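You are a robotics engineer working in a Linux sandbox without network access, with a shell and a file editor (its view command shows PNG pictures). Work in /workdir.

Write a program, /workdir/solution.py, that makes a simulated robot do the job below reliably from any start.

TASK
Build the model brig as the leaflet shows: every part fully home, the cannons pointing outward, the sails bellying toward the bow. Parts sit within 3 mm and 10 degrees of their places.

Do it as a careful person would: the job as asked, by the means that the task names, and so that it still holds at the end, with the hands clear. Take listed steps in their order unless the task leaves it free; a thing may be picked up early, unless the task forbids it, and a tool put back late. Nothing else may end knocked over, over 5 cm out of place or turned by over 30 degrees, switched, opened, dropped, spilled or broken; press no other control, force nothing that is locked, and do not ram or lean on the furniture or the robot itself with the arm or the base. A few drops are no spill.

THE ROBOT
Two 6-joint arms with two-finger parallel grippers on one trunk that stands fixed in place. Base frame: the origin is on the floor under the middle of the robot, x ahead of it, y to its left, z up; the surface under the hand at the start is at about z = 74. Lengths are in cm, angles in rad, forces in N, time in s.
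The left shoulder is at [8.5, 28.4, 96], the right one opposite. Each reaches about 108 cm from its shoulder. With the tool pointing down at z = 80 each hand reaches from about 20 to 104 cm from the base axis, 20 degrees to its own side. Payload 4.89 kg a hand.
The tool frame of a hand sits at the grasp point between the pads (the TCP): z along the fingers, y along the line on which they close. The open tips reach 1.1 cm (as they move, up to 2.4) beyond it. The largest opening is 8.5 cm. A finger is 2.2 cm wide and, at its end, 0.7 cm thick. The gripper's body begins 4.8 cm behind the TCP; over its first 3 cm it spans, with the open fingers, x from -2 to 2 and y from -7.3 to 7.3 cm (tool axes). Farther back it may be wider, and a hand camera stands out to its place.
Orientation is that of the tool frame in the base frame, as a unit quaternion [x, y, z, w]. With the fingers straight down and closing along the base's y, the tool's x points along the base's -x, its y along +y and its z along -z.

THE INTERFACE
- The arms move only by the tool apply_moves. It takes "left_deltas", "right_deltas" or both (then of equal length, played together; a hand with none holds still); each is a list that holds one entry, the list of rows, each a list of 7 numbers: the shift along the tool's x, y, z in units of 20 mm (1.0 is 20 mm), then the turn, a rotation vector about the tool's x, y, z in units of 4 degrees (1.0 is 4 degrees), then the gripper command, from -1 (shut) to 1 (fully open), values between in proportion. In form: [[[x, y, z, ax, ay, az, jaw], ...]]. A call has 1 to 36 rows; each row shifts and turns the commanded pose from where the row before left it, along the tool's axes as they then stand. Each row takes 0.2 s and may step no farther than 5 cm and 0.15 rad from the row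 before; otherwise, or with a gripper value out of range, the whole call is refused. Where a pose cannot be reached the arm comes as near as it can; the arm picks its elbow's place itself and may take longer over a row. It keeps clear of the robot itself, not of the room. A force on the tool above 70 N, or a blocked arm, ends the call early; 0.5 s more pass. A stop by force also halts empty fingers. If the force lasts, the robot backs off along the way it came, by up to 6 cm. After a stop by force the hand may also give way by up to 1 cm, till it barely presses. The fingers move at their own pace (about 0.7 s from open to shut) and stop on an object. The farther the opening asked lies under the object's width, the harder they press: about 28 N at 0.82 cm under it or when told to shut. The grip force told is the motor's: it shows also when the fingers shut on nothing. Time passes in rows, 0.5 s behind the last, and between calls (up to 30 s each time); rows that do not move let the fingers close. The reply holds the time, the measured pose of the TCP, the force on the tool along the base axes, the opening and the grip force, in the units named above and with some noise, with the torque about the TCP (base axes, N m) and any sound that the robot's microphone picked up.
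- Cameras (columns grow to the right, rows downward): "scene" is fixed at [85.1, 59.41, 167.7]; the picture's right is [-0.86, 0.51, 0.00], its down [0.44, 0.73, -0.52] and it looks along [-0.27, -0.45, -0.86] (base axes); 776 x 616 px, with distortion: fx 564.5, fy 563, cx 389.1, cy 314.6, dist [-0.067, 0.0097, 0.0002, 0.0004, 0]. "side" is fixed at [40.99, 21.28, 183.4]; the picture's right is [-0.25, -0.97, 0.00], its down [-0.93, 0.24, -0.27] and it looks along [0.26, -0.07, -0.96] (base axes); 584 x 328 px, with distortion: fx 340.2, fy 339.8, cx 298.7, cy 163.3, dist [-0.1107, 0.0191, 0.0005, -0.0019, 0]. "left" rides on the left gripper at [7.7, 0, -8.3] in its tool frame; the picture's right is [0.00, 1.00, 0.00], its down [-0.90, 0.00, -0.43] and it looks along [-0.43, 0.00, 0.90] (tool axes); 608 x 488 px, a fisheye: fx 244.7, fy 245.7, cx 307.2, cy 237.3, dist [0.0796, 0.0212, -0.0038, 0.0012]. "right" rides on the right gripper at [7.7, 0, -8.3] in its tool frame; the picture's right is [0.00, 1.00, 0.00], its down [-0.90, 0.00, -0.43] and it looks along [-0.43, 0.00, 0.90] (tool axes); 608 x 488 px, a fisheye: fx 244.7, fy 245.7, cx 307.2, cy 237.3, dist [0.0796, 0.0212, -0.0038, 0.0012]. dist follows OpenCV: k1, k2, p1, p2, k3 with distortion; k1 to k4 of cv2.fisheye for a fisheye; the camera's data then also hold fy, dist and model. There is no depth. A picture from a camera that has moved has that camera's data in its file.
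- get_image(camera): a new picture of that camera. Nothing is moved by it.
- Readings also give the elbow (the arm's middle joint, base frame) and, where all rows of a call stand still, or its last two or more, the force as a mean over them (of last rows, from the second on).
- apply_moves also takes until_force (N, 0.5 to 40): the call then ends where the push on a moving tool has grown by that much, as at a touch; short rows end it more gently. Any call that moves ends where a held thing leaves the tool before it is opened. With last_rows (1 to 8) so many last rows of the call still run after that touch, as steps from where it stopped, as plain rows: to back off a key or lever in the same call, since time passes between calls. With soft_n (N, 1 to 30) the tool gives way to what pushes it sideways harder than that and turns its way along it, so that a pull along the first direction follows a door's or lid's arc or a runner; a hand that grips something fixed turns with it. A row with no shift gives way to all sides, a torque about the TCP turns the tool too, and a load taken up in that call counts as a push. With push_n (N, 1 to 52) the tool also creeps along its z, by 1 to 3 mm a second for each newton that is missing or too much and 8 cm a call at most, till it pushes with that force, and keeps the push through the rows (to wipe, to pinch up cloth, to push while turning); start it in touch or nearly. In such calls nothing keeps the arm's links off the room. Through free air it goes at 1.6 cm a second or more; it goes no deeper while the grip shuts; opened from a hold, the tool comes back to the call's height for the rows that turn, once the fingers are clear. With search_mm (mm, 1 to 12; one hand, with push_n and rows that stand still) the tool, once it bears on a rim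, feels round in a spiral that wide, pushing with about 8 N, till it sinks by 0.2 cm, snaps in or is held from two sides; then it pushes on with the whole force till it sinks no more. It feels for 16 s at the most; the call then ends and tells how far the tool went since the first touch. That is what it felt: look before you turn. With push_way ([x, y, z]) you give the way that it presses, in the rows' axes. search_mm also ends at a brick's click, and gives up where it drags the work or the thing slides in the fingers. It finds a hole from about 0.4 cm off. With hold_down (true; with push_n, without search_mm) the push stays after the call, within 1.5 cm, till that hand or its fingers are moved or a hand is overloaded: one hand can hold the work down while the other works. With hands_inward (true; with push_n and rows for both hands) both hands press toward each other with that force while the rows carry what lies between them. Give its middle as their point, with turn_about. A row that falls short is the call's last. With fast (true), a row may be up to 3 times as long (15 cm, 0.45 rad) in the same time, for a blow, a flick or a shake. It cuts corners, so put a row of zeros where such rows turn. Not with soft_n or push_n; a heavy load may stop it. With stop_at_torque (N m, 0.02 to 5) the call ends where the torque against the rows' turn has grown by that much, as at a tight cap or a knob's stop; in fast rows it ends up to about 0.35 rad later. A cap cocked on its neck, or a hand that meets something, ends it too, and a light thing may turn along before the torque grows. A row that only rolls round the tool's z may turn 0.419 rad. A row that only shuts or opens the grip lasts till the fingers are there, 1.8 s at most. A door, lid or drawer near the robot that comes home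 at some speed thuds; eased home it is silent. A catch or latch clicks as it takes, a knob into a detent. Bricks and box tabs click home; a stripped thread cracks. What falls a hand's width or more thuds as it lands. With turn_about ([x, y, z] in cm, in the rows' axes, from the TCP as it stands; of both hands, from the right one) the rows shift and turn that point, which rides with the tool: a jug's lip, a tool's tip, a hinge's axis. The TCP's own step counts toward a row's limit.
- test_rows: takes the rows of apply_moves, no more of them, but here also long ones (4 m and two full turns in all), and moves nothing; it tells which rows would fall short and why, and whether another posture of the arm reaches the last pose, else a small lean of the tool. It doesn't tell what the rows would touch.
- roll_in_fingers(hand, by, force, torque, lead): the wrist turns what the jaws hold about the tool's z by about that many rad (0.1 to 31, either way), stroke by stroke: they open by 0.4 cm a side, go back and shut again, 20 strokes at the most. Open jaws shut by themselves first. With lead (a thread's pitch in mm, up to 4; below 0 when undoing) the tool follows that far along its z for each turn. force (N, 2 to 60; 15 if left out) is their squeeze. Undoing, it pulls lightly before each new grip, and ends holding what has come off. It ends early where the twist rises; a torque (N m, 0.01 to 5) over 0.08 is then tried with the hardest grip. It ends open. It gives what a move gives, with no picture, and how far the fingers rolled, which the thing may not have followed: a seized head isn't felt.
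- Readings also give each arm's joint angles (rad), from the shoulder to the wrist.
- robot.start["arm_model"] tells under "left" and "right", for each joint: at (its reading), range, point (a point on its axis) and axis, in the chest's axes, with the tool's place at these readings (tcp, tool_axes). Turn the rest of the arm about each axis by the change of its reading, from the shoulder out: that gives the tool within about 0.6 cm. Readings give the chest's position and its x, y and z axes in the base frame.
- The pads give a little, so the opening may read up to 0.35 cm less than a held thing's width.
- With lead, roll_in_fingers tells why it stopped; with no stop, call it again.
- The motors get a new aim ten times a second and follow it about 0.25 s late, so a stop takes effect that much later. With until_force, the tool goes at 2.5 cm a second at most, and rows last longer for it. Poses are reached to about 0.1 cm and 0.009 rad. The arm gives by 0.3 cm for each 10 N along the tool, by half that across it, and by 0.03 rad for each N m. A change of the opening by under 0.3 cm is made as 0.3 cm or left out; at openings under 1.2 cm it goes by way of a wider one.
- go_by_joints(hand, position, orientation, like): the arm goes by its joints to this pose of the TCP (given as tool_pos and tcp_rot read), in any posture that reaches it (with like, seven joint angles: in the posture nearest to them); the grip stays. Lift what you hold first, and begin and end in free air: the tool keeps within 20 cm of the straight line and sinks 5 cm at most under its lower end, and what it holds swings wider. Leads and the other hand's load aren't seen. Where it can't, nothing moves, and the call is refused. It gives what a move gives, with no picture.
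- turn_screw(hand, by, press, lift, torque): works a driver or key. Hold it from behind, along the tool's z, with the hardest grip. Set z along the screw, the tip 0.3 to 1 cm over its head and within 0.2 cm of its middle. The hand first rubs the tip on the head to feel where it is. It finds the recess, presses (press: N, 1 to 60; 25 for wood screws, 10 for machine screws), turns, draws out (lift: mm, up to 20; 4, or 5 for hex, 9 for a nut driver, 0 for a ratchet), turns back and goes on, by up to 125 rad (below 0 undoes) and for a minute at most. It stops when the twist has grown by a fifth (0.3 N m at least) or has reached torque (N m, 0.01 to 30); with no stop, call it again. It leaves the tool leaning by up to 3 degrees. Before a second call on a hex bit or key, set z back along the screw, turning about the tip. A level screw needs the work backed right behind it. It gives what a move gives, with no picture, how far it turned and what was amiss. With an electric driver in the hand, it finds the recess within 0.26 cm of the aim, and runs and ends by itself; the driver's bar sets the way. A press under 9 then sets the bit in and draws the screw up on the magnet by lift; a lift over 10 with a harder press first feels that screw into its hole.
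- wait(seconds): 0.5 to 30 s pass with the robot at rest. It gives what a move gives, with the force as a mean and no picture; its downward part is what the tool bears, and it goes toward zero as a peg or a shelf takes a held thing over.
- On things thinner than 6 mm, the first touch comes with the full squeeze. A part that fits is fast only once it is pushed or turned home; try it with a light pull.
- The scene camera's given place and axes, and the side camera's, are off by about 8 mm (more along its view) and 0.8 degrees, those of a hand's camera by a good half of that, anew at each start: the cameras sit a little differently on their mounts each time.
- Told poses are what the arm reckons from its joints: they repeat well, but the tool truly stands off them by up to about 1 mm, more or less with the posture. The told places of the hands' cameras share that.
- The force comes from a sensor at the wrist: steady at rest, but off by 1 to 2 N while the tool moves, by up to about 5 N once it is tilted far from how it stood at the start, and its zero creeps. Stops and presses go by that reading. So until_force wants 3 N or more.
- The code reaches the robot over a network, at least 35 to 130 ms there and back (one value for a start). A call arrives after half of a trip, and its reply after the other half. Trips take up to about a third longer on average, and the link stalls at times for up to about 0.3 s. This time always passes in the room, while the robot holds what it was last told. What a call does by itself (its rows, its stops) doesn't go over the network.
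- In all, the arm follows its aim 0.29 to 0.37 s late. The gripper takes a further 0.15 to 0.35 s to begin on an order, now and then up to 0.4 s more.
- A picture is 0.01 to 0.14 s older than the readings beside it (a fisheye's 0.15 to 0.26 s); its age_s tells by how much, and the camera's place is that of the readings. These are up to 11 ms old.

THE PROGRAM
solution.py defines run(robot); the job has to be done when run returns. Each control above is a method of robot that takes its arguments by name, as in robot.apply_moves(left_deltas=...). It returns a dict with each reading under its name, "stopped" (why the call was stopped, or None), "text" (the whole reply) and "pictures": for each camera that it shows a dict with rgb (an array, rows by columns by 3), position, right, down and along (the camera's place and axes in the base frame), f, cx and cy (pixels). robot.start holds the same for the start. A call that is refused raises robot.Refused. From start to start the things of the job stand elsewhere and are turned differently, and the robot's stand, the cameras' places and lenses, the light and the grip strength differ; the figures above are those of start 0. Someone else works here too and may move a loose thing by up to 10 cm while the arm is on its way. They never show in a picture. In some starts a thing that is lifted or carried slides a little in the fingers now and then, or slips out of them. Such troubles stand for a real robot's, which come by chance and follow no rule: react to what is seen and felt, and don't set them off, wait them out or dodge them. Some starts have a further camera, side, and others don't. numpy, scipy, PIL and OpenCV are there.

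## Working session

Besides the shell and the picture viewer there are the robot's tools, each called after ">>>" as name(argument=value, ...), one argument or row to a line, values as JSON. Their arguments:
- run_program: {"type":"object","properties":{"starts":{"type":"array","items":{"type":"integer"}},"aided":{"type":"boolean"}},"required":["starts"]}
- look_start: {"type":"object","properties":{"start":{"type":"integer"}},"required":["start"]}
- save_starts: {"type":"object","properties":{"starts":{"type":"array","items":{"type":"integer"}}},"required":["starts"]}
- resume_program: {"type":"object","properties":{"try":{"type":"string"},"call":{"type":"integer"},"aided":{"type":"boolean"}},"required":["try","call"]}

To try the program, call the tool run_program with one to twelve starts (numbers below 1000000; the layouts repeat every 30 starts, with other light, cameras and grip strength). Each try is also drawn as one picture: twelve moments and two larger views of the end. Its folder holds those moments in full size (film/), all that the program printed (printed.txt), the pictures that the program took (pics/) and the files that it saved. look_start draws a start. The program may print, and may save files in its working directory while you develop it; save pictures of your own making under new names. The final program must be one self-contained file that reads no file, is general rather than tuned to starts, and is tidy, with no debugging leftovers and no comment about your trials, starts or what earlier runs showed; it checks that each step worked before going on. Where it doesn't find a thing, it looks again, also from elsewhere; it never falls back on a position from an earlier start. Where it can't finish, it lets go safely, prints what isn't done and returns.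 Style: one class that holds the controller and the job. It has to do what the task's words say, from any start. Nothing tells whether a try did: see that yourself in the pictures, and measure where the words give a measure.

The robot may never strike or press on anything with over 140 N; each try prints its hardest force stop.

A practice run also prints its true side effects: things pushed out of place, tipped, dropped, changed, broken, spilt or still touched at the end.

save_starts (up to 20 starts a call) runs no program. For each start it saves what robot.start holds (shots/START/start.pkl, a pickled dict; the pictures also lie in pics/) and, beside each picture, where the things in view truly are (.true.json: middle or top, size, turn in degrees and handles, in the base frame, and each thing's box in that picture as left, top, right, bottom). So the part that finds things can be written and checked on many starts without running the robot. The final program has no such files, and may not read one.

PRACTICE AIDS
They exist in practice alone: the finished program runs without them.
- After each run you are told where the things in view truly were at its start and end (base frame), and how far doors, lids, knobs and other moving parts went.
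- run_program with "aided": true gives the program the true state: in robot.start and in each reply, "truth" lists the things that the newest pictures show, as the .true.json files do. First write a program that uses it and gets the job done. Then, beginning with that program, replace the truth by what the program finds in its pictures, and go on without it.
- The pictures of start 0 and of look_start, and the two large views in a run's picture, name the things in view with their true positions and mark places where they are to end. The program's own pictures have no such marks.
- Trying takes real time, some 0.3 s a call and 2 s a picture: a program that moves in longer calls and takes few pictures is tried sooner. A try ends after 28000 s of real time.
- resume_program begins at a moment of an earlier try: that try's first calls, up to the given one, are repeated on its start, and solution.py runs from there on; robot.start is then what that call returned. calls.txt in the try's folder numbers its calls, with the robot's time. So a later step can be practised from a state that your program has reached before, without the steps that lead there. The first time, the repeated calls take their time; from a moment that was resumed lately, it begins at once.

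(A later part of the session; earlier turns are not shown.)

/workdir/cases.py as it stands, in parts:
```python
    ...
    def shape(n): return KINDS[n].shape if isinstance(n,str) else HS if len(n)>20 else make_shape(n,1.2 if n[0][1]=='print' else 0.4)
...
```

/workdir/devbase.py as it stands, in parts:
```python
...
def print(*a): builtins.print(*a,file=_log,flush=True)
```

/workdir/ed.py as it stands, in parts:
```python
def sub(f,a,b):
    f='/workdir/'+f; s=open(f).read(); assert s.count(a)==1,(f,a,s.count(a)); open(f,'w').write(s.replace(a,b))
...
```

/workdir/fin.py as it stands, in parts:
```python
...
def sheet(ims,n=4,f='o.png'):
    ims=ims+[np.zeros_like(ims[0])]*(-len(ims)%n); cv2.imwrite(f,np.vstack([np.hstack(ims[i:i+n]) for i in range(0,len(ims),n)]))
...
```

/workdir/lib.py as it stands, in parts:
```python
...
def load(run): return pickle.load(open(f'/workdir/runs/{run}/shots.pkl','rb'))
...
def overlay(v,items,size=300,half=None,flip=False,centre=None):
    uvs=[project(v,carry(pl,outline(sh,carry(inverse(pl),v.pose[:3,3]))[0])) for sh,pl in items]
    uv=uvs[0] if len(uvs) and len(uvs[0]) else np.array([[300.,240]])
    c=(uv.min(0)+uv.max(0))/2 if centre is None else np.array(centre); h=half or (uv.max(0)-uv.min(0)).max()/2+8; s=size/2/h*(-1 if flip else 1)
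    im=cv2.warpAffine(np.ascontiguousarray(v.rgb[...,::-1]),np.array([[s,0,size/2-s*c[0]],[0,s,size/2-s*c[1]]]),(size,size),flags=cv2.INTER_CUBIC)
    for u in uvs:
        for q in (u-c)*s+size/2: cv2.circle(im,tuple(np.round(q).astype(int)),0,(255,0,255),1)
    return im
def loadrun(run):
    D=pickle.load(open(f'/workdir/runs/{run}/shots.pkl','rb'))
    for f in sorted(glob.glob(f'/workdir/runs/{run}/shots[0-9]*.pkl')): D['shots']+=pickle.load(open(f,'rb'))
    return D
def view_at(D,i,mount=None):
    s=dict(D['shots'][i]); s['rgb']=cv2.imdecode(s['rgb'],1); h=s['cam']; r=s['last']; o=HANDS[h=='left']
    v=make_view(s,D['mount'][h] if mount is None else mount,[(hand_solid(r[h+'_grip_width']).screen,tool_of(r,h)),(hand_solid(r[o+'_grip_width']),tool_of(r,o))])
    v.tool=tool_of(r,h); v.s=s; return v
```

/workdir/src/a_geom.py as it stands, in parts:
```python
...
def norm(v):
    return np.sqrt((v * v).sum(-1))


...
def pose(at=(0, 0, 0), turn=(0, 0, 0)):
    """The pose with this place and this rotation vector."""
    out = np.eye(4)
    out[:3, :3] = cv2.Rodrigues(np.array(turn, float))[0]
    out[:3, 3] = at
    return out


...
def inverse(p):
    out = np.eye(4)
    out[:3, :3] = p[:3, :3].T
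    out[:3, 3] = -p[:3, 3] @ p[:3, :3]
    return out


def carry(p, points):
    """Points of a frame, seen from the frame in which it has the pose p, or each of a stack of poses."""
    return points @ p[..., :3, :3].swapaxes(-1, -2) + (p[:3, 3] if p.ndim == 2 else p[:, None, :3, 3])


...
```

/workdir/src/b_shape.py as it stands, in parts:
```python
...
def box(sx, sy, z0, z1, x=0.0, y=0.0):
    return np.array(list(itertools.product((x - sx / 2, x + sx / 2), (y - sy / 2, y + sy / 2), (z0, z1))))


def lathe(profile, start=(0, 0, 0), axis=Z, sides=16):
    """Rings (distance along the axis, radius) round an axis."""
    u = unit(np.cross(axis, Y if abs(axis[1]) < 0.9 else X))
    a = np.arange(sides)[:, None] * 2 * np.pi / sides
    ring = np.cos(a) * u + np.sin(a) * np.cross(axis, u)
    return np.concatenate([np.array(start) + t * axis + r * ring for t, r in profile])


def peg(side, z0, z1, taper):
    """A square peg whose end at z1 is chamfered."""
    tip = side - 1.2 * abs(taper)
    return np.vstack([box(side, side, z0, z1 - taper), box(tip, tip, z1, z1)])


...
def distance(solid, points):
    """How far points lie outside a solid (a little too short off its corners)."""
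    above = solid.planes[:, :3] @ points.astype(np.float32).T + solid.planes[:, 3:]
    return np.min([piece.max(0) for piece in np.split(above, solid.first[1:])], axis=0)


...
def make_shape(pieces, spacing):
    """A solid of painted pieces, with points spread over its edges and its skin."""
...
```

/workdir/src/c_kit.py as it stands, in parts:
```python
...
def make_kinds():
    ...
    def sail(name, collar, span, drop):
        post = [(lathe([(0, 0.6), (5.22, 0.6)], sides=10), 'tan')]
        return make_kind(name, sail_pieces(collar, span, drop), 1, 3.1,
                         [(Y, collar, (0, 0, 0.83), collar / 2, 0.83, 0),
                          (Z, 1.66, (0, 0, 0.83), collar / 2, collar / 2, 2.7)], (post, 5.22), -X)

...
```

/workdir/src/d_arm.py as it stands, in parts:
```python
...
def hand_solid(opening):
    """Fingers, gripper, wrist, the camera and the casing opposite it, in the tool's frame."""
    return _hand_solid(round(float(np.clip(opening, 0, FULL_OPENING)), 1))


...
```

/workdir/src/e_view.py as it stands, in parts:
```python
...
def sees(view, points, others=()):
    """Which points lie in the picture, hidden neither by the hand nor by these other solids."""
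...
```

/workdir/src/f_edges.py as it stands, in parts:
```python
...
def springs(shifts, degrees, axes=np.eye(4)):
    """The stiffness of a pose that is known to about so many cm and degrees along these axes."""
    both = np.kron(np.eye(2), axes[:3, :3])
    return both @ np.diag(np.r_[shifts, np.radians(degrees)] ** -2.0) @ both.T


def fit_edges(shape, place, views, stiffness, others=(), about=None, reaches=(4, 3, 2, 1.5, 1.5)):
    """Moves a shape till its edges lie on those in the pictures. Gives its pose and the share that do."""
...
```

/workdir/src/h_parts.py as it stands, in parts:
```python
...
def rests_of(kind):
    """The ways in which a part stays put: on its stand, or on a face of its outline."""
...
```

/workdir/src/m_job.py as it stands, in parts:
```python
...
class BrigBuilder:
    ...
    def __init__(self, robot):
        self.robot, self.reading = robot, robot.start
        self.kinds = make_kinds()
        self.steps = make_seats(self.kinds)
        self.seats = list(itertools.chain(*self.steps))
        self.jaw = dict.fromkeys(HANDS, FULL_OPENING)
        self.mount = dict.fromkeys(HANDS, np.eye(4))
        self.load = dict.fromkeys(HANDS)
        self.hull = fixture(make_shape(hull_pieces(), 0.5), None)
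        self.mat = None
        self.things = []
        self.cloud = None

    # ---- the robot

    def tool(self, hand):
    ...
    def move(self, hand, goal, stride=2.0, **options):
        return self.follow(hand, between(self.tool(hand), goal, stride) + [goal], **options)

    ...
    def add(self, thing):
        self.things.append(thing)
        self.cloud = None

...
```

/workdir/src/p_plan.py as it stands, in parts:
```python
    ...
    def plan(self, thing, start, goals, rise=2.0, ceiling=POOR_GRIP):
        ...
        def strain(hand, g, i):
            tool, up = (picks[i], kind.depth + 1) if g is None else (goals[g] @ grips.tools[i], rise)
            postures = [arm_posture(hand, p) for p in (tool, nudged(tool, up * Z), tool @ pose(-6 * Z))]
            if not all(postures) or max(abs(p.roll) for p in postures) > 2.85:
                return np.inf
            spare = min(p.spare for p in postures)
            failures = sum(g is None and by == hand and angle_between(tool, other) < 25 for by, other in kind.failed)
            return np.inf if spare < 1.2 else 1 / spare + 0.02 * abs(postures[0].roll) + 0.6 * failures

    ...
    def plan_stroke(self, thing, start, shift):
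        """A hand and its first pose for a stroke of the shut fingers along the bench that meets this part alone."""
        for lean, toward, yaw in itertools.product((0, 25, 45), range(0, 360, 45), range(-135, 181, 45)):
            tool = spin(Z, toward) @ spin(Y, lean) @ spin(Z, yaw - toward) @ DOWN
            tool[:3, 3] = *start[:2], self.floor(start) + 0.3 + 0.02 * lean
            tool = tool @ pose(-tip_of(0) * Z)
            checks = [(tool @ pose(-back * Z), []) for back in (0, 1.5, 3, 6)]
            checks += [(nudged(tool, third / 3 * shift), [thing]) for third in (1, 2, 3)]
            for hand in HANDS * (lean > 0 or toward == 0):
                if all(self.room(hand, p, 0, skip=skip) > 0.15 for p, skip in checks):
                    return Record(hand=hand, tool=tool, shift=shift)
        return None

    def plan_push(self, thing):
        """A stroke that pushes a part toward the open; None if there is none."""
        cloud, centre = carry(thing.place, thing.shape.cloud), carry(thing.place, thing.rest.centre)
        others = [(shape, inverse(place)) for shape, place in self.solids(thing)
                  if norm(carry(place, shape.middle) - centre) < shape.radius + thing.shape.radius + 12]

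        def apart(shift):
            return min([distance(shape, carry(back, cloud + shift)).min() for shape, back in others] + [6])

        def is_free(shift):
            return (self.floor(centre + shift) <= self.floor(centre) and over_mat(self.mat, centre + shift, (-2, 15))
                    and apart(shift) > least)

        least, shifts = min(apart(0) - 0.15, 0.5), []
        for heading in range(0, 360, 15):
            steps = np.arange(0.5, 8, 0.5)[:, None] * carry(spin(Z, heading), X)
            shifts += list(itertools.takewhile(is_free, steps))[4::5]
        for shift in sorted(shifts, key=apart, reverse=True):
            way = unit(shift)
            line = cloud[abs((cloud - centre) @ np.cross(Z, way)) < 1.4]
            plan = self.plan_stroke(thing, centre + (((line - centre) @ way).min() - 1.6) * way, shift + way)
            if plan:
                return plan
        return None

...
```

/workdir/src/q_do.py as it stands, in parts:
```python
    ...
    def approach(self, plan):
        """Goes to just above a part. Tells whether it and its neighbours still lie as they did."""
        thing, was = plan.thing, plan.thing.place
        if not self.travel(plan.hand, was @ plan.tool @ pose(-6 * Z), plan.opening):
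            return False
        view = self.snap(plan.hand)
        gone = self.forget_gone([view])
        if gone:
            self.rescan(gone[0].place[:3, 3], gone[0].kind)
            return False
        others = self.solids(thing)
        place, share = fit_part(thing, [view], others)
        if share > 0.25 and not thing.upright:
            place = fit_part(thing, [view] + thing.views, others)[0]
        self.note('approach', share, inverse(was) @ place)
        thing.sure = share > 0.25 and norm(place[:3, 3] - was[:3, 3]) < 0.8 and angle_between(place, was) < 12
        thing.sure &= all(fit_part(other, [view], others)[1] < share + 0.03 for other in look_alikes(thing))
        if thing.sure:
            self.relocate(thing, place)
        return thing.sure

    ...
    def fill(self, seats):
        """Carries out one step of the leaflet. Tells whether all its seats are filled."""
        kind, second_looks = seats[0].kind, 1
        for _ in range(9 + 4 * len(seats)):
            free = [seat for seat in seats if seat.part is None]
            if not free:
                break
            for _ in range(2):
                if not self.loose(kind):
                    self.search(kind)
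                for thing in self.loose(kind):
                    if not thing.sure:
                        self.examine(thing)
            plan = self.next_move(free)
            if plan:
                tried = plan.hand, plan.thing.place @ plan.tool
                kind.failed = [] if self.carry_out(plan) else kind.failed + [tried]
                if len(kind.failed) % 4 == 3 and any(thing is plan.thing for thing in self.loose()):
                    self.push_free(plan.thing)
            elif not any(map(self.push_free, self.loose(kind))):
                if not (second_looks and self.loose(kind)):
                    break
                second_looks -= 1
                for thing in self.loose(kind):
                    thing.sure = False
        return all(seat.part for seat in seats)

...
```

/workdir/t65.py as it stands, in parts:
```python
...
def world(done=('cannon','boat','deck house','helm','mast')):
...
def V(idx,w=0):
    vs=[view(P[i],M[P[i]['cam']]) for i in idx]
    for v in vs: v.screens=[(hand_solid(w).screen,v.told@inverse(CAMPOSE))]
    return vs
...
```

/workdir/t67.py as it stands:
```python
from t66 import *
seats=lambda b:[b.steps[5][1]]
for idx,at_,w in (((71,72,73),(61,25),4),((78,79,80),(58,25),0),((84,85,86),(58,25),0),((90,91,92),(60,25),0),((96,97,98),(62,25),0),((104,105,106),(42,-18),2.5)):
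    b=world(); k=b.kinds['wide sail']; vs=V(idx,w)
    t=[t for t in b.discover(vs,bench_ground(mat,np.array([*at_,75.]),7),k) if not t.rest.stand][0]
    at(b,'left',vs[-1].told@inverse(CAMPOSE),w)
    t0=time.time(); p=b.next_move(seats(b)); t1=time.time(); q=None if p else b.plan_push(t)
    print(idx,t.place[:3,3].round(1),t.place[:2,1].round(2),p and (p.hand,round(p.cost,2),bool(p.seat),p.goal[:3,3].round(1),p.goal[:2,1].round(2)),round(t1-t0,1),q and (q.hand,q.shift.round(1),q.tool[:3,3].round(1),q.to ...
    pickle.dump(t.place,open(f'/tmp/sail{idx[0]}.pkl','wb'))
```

```bash
cd /workdir && head -60 runs/037_start145/log.txt | cut -c1-220
```

```text
EXAMINE
  [1] t=654 l 14  [61.21 23.23 92.43] F [0.7, -0.6, -0.8] w 2.61 
  [2] picture 0 left
  [3] t=656 l 6  [60.64 22.6  92.37] F [1.0, -0.1, 0.2] w 2.61 
  [4] picture 1 left
  [5] t=659 l 10  [66.76 24.39 91.62] F [-0.2, 0.3, 0.4] w 2.61 
  [6] picture 2 left
stray 187/0.61 169/0.61
DISCOVER 3 views, case 0 views, missing ['wide sail'] cpu 9.649
   found wide sail [62.06 21.38 76.43] [103.3  74.5 -66.4] up -0.42 sc 169 sh 0.61 UNSURE
PUSH_FREE wide sail [62.06 21.38 76.43] [103.3  74.5 -66.4] up -0.42 sc 169 sh 0.61 sure
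  [7] t=680 l 18  [57.05 28.82 83.3 ] F [1.3, -0.6, -1.7] w 0.0 
  [8] t=684 l 14 {'until_force': 6} [55.79 27.28 78.91] F [-0.5, -0.7, -0.2] w 0.0 stopped in row 13 (left hand): the force on the tool changed by as much as was asked; the commanded pose now lies on the row's line, as f
  [9] t=685 l 5  [57.54 29.07 84.44] F [0.9, -0.4, -2.9] w 0.0 
PUSHED_FREE True [62.06 21.38 76.43] [103.3  74.5 -66.4]
EXAMINE
  [10] t=688 l 8  [61.24 23.28 92.37] F [0.6, -0.4, -1.6] w 0.0 
  [11] picture 3 left
  [12] t=690 l 6  [60.66 22.45 92.4 ] F [0.4, -0.3, 0.2] w 0.0 
  [13] picture 4 left
  [14] t=693 l 10  [66.72 24.46 91.57] F [-0.5, 0.0, 0.6] w 0.0 
  [15] picture 5 left
stray 193/0.60 178/0.59
DISCOVER 3 views, case 1 views, missing ['wide sail'] cpu 26.046
   found wide sail [62.06 21.38 76.43] [103.3  74.5 -66.5] up -0.42 sc 178 sh 0.59 UNSURE
PUSH_FREE wide sail [62.06 21.38 76.43] [103.3  74.5 -66.5] up -0.42 sc 178 sh 0.59 sure
  [16] t=713 l 18  [57.02 28.64 83.25] F [0.7, -0.6, -2.4] w 0.0 
  [17] t=716 l 13 {'until_force': 6} [55.72 27.29 78.95] F [-0.3, -0.3, -1.8] w 0.0 stopped in row 12 (left hand): the force on the tool changed by as much as was asked; the commanded pose now lies on the row's line, as 
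  [18] t=718 l 4  [57.52 29.11 84.4 ] F [0.3, -0.1, -3.3] w 0.0 
PUSHED_FREE True [62.06 21.38 76.43] [103.3  74.5 -66.5]
EXAMINE
  [19] t=720 l 8  [61.25 23.23 92.38] F [0.4, -0.8, -1.6] w 0.0 
  [20] picture 6 left
  [21] t=722 l 6  [60.59 22.54 92.48] F [-0.4, -0.1, 0.1] w 0.0 
  [22] picture 7 left
  [23] t=725 l 10  [66.72 24.33 91.5 ] F [-0.9, 0.8, 0.0] w 0.0 
  [24] picture 8 left
stray 187/0.61 172/0.61
DISCOVER 3 views, case 2 views, missing ['wide sail'] cpu 42.827
   found wide sail [62.04 21.38 76.44] [103.5  74.8 -66.3] up -0.42 sc 172 sh 0.61 UNSURE
PUSH_FREE wide sail [62.04 21.38 76.44] [103.5  74.8 -66.3] up -0.42 sc 172 sh 0.61 sure
  [25] t=747 l 18  [57.12 28.77 83.25] F [1.3, -0.3, -2.4] w 0.0 
  [26] t=750 l 14 {'until_force': 6} [55.58 27.35 78.84] F [0.4, 0.5, -2.6] w 0.0 stopped in row 13 (left hand): the force on the tool changed by as much as was asked; the commanded pose now lies on the row's line, as fa
  [27] t=751 l 4  [57.42 29.11 84.32] F [0.4, 0.1, -3.3] w 0.0 
PUSHED_FREE True [62.04 21.38 76.44] [103.5  74.8 -66.3]
EXAMINE
  [28] t=754 l 8  [61.21 23.25 92.4 ] F [0.3, -0.4, -1.9] w 0.0 
  [29] picture 9 left
  [30] t=756 l 6  [60.6  22.49 92.39] F [0.5, 0.7, 0.1] w 0.0 
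  [31] picture 10 left
  [32] t=759 l 10  [66.71 24.48 91.58] F [-0.7, 1.0, 0.0] w 0.0 
  [33] picture 11 left
stray 192/0.62 176/0.61
DISCOVER 3 views, case 3 views, missing ['wide sail'] cpu 60.022
   found wide sail [62.04 21.38 76.45] [103.9  75.1 -66. ] up -0.43 sc 176 sh 0.61 UNSURE
PUSH_FREE wide sail [62.04 21.38 76.45] [103.9  75.1 -66. ] up -0.43 sc 176 sh 0.61 sure
  [34] t=781 l 18  [57.12 28.76 83.2 ] F [0.8, -0.4, -2.5] w 0.0 
  [35] t=784 l 13 {'until_force': 6} [55.73 27.32 78.89] F [0.5, -0.1, -2.6] w 0.0 stopped in row 12 (left hand): the force on the tool changed by as much as was asked; the commanded pose now lies on the row's line, as f
  [36] t=785 l 4  [57.48 29.14 84.44] F [0.7, 0.0, -3.4] w 0.0 
PUSHED_FREE True [62.04 21.38 76.45] [103.9  75.1 -66. ]
```

```bash
cd /workdir && cat > t68.py <<'E'
from t66 import *
b=world(); k=b.kinds['wide sail']
t=Record(kind=k,shape=k.shape,place=pickle.load(open(f'/tmp/sail71.pkl','rb')),loose=True,rest=rests_of(k)[0],upright=False); b.add(t)
q=b.plan_push(t); print(q.tool.round(2))
for back in (0,1.2):
  tool=q.tool@pose(-back*Z)
  for th in b.things:
    c=carry(th.place,th.shape.cloud); d=distance(hand_solid(0),carry(inverse(tool),c))
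    if d.min()<3: print(back,th.kind and th.kind.name,th.place[:3,3].round(1),d.min().round(2),c[d.argmin()].round(1),carry(inverse(tool),c[d.argmin()]).round(1))
ims=[]
for v in V((79,85,91,82,70,72)):
    for th in b.things:
        if th.shape is k.stand.shape and th.place[1,3]<32:
            ims.append(overlay(v,[(make_shape(th.shape.pieces+[(peg(0.8,5.22,6.7,0.2),'tan')],0.3),th.place)],400))
sheet(ims,3)
E
python3 t68.py
```

```text
[[-0.05  0.95 -0.3  55.29]
 [ 0.95 -0.05 -0.3  26.94]
 [-0.3  -0.3  -0.91 77.79]
 [ 0.    0.    0.    1.  ]]
0 None [62.9 29.5 74.8] 1.12 [62.4 29.4 80. ] [ 1.3  6.  -4.8]
0 narrow sail [47.  29.5 80. ] 0.49 [52.3 28.5 81. ] [ 0.6 -3.9 -2.5]
0 wide sail [62.1 21.4 76.4] 0.45 [56.8 27.6 76.7] [0.9 1.7 0.4]
1.2 None [62.9 29.5 74.8] 1.71 [62.4 29.4 80. ] [ 1.3  6.  -3.6]
1.2 narrow sail [47.  29.5 80. ] 1.15 [52.3 28.5 81. ] [ 0.6 -3.9 -1.3]
1.2 wide sail [62.1 21.4 76.4] 0.84 [56.8 27.6 76.7] [0.9 1.7 1.6]
```

View /workdir/o.png

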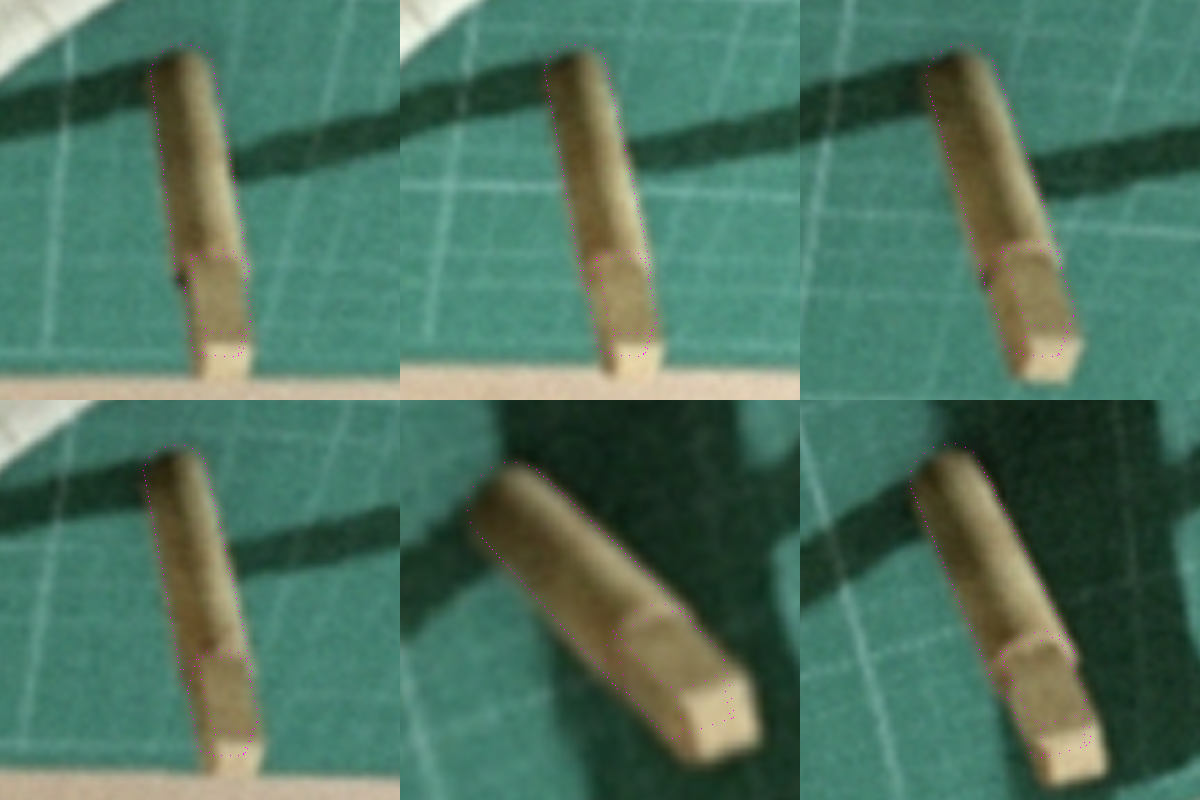

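```bash
cd /workdir && cat > t69.py <<'E'
from devlib import *
D=loadrun('032_start1036'); K=make_kinds()
posts=[(n,p@K[n].stand.place) for n,p,l in D['shots'][30]['world'] if n and 'sail' in n]
ims=[]
for n,p in posts:
    c=[]
    for i,s in enumerate(D['shots']):
        if any(m==n and norm(q[:2,3]-p[:2,3])<1 for m,q,l in s['world']) or i<30: continue
        v=view_at(D,i)
        if sees(v,carry(p,np.array([[0,0,7.]])))[0]: c.append((norm(v.pose[:3,3]-p[:3,3]),i,v))
    for d,i,v in sorted(c)[:2]:
        w=0.8 if 'wide' in n else 0.6
        sh=make_shape(K[n].stand.shape.pieces+[(box(w,w,5.22,7.1),'tan')],0.15)
        im=overlay(v,[(sh,p)],400); cv2.putText(im,f'{n} {d:.0f}',(3,16),0,0.6,(0,255,255),1); ims.append(im)
ims+=[np.zeros_like(ims[0])]*(-len(ims)%4); cv2.imwrite('o.png',np.vstack([np.hstack(ims[i:i+4]) for i in range(0,len(ims),4)]))
E
python3 t69.py; cat > t68.py <<'E'
from t66 import *
b=world(); k=b.kinds['wide sail']
vs=V((79,85,91,82,70,72))
th=[th for th in b.things if th.shape is k.stand.shape and th.place[1,3]<32][0]
for h in np.arange(6.8,7.5,0.1):
    print(round(h,1),[round(fit_edges(make_shape(k.stand.shape.pieces+[(box(w,w,5.22,h),'tan')],0.15),th.place,vs,springs((0.3,0.3,0.01),(0.1,0.1,3)),[])[1],3) for w in (0.7,0.8,0.9)])
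E
python3 t68.py
```

```text
6.8 [np.float64(0.494), np.float64(0.551), np.float64(0.565)]
6.9 [np.float64(0.501), np.float64(0.572), np.float64(0.576)]
7.0 [np.float64(0.51), np.float64(0.583), np.float64(0.571)]
7.1 [np.float64(0.527), np.float64(0.563), np.float64(0.541)]
7.2 [np.float64(0.526), np.float64(0.539), np.float64(0.492)]
7.3 [np.float64(0.512), np.float64(0.543), np.float64(0.502)]
7.4 [np.float64(0.503), np.float64(0.531), np.float64(0.502)]
7.5 [np.float64(0.496), np.float64(0.525), np.float64(0.494)]
```

View /workdir/o.png

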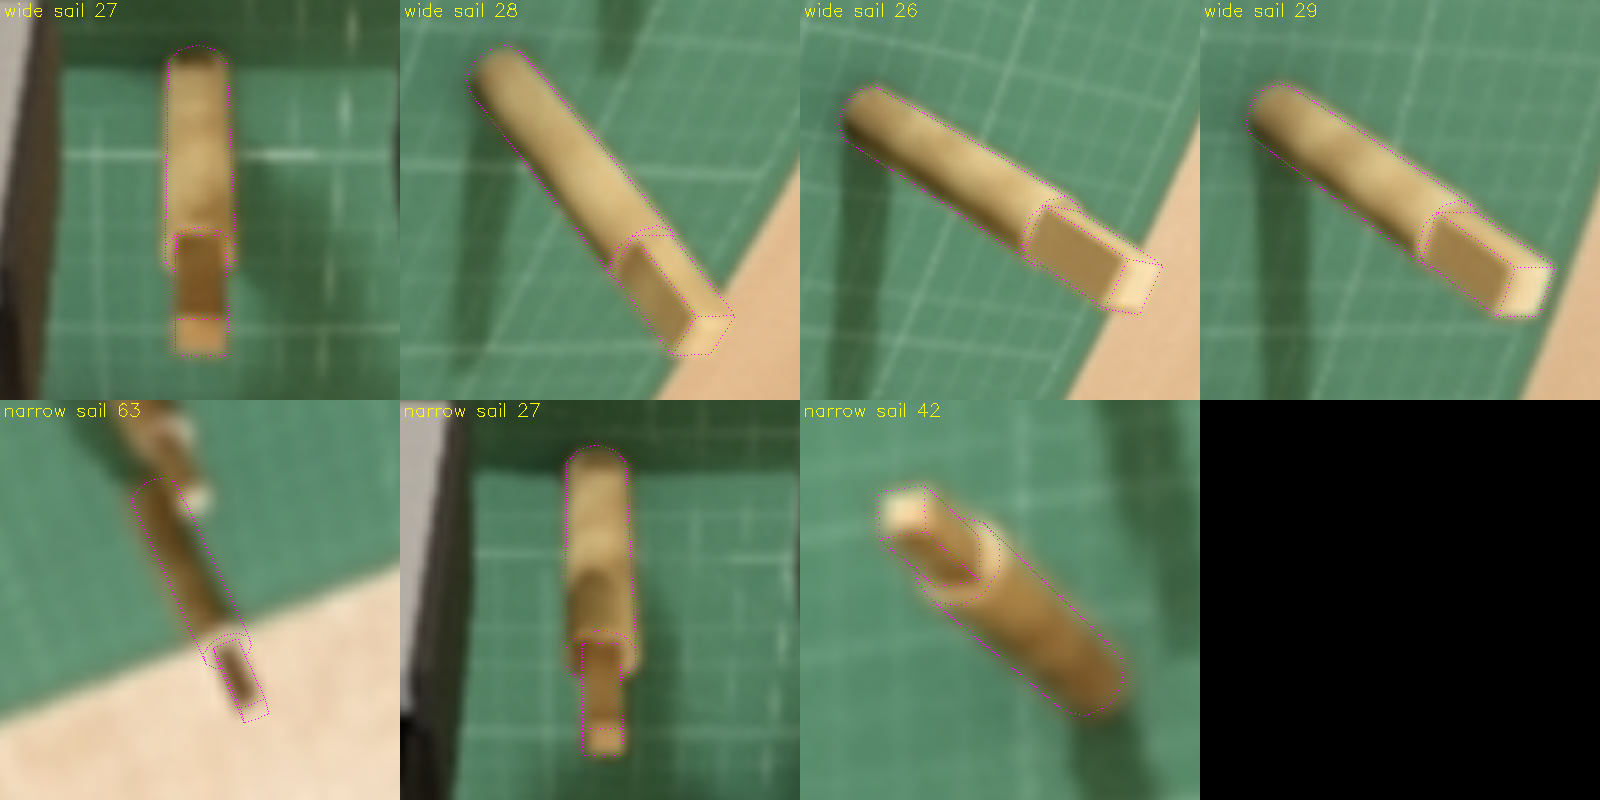

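```bash
cd /workdir && python3 - <<'E'
from ed import *
sub('src/c_kit.py',"""        post = [(lathe([(0, 0.6), (5.22, 0.6)], sides=10), 'tan')]
""","""        bore = collar - 0.84
        post = [(lathe([(0, 0.6), (5.22, 0.6)], sides=10), 'tan'), (box(bore, bore, 5.22, 7.03), 'tan')]
""")
sub('src/m_job.py',"""        self.cloud = None

    # ---- the robot""","""        self.cloud = None
        self.pushed_from = []

    # ---- the robot""")
sub('src/p_plan.py',"Record(hand=hand, tool=tool, shift=shift)","Record(hand=hand, tool=tool, start=start, shift=shift)")
sub('src/p_plan.py',"""            plan = self.plan_stroke(thing, centre + (((line - centre) @ way).min() - 1.6) * way, shift + way)
            if plan:
""","""            start = centre + (((line - centre) @ way).min() - 1.6) * way
            untried = all(norm(start - other) > 0.7 for other in self.pushed_from)
            plan = untried and self.plan_stroke(thing, start, shift + way)
            if plan:
""")
sub('src/q_do.py',"""            return False
        if self.move(plan.hand, plan.tool, 0.5, until_force=6):""","""            return False
        self.pushed_from.append(plan.start)
        if self.move(plan.hand, plan.tool, 0.5, until_force=6):""")
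sub('src/p_plan.py',"0.6 * failures","0.6 * failures ** 1.6")
sub('src/q_do.py',"""            elif not any(map(self.push_free""","""            elif kind.failed:
                kind.failed = []
            elif not any(map(self.push_free""")
sub('src/q_do.py',"range(9 + 4 * len(seats))","range(14 + 4 * len(seats))")
E
./final.sh; python3 t67.py; python3 mkres.py; cat det.sh
```

```text
  1965  12820 102531 solution.py
(71, 72, 73) [62.1 21.4 76.4] [ 0.95 -0.32] None 6.8 ('left', array([3.5, 0. , 0. ]), array([53.5, 22.8, 77.8]), array([-0.  , -0.42, -0.91])) 3.0
(78, 79, 80) [61.1 21.8 76.5] [ 0.75 -0.66] None 7.0 ('left', array([ 3. , -1.7,  0. ]), array([53.8, 26.5, 77.5]), array([ 0.,  0., -1.])) 1.4
(84, 85, 86) [60.1 22.4 76.5] [ 0.78 -0.62] None 7.2 ('left', array([-3.5,  0. ,  0. ]), array([69.5, 22.7, 77.5]), array([ 0.,  0., -1.])) 3.0
(90, 91, 92) [61.1 21.8 76.4] [ 0.98 -0.2 ] None 6.5 ('left', array([6., 0., 0.]), array([52.5, 23.3, 77.8]), array([-0.  , -0.42, -0.91])) 1.7
(96, 97, 98) [61.4 22.6 76.4] [ 0.98 -0.2 ] None 7.0 ('left', array([6., 0., 0.]), array([53.5, 23.7, 77.8]), array([-0.3 , -0.3 , -0.91])) 0.8
(104, 105, 106) [ 42.2 -19.3  76.5] [ 0.69 -0.73] ('right', np.float64(0.37), False, array([ 42.5, -18.5,  76.4]), array([-1.  ,  0.02])) 1.5 None 0.0
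cd /workdir; R=$(ls -d runs/01[2-9]_* runs/02*_* 2>/dev/null | grep -v "015_\|016_\|013_start33" | xargs -n1 basename | while read r; do [ -f runs/$r/shots.pkl ] && echo $r; done | awk -F_ '!s[$2]++')
A=$(echo "$R" | awk 'NR%2'); B=$(echo "$R" | awk 'NR%2==0'); python3 t8.py $A > h1.txt 2>&1 & python3 t8.py $B > h2.txt 2>&1; wait; cat h1.txt h2.txt | cut -c1-200
```

>>> resume_program(
  try="034_start145",
  call=295,
)

```text
start 145: the program ran to its end; ended at 1113 s after 148 calls; force stops 0; side effects: none; picture: runs/038_start145/film.png
truly, at the start (base frame, cm): ship cannon middle [43.4, 41.6, 76.1], turned 53.0 degrees; ship cannon middle [37.0, -8.6, 75.3], turned 0.0 degrees; ship cannon middle [45.6, 3.2, 76.1], turned 164.0 degrees; ship cannon middle [50.3, 0.9, 76.1], turned 0.0 degrees; deck house middle [48.2, -11.7, 76.7], turned -101.0 degrees; ship boat middle [47.4, 11.4, 76.0], turned 99.0 degrees; ship helm middle [41.8, -5.0, 76.8], turned -136.0 degrees; thick mast middle [66.0, -32.0, 80.9], turned -90.0 degrees; wide sail middle [63.0, 36.2, 78.9], turned -90.0 degrees; topmast middle [52.8, -30.0, 79.5], turned -8.0 degrees; narrow sail middle [47.0, 36.2, 79.1], turned -90.0 degrees; pennant middle [41.0, -34.7, 76.8], turned -52.0 degrees; thick mast middle [66.0, -39.0, 80.9], turned -90.0 degrees; wide sail middle [63.0, 28.7, 78.9], turned -90.0 degrees; topmast middle [59.6, -37.2, 79.5], turned -81.0 degrees; narrow sail middle [47.0, 28.7, 79.1], turned -90.0 degrees
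truly, at the end (base frame, cm): ship cannon middle [56.0, -4.1, 82.9], turned -88.0 degrees; ship cannon middle [63.1, 4.6, 82.9], turned 92.0 degrees; ship cannon middle [63.4, -3.9, 82.9], turned 91.0 degrees; ship cannon middle [55.7, 4.4, 82.9], turned -88.0 degrees; deck house middle [59.2, 13.3, 83.5], turned -88.0 degrees; ship boat middle [59.5, 0.3, 82.8], turned 92.0 degrees; ship helm middle [59.0, 19.2, 83.8], turned -88.0 degrees; thick mast middle [59.9, -8.5, 86.1], turned -178.0 degrees; wide sail middle [59.9, -9.3, 88.0], turned -88.0 degrees; topmast middle [52.8, -30.0, 79.5], turned -8.0 degrees; narrow sail middle [47.0, 36.2, 79.1], turned -90.0 degrees; pennant middle [41.0, -34.7, 76.8], turned -52.0 degrees; thick mast middle [59.3, 8.3, 86.1], turned -88.0 degrees; wide sail middle [59.4, 7.5, 88.0], turned -88.0 degrees; topmast middle [59.6, -37.2, 79.5], turned -81.0 degrees; narrow sail middle [47.0, 28.7, 79.1], turned -90.0 degrees
Not fitted: topmast, topmast, narrow sail, narrow sail, pennant, pennant
```

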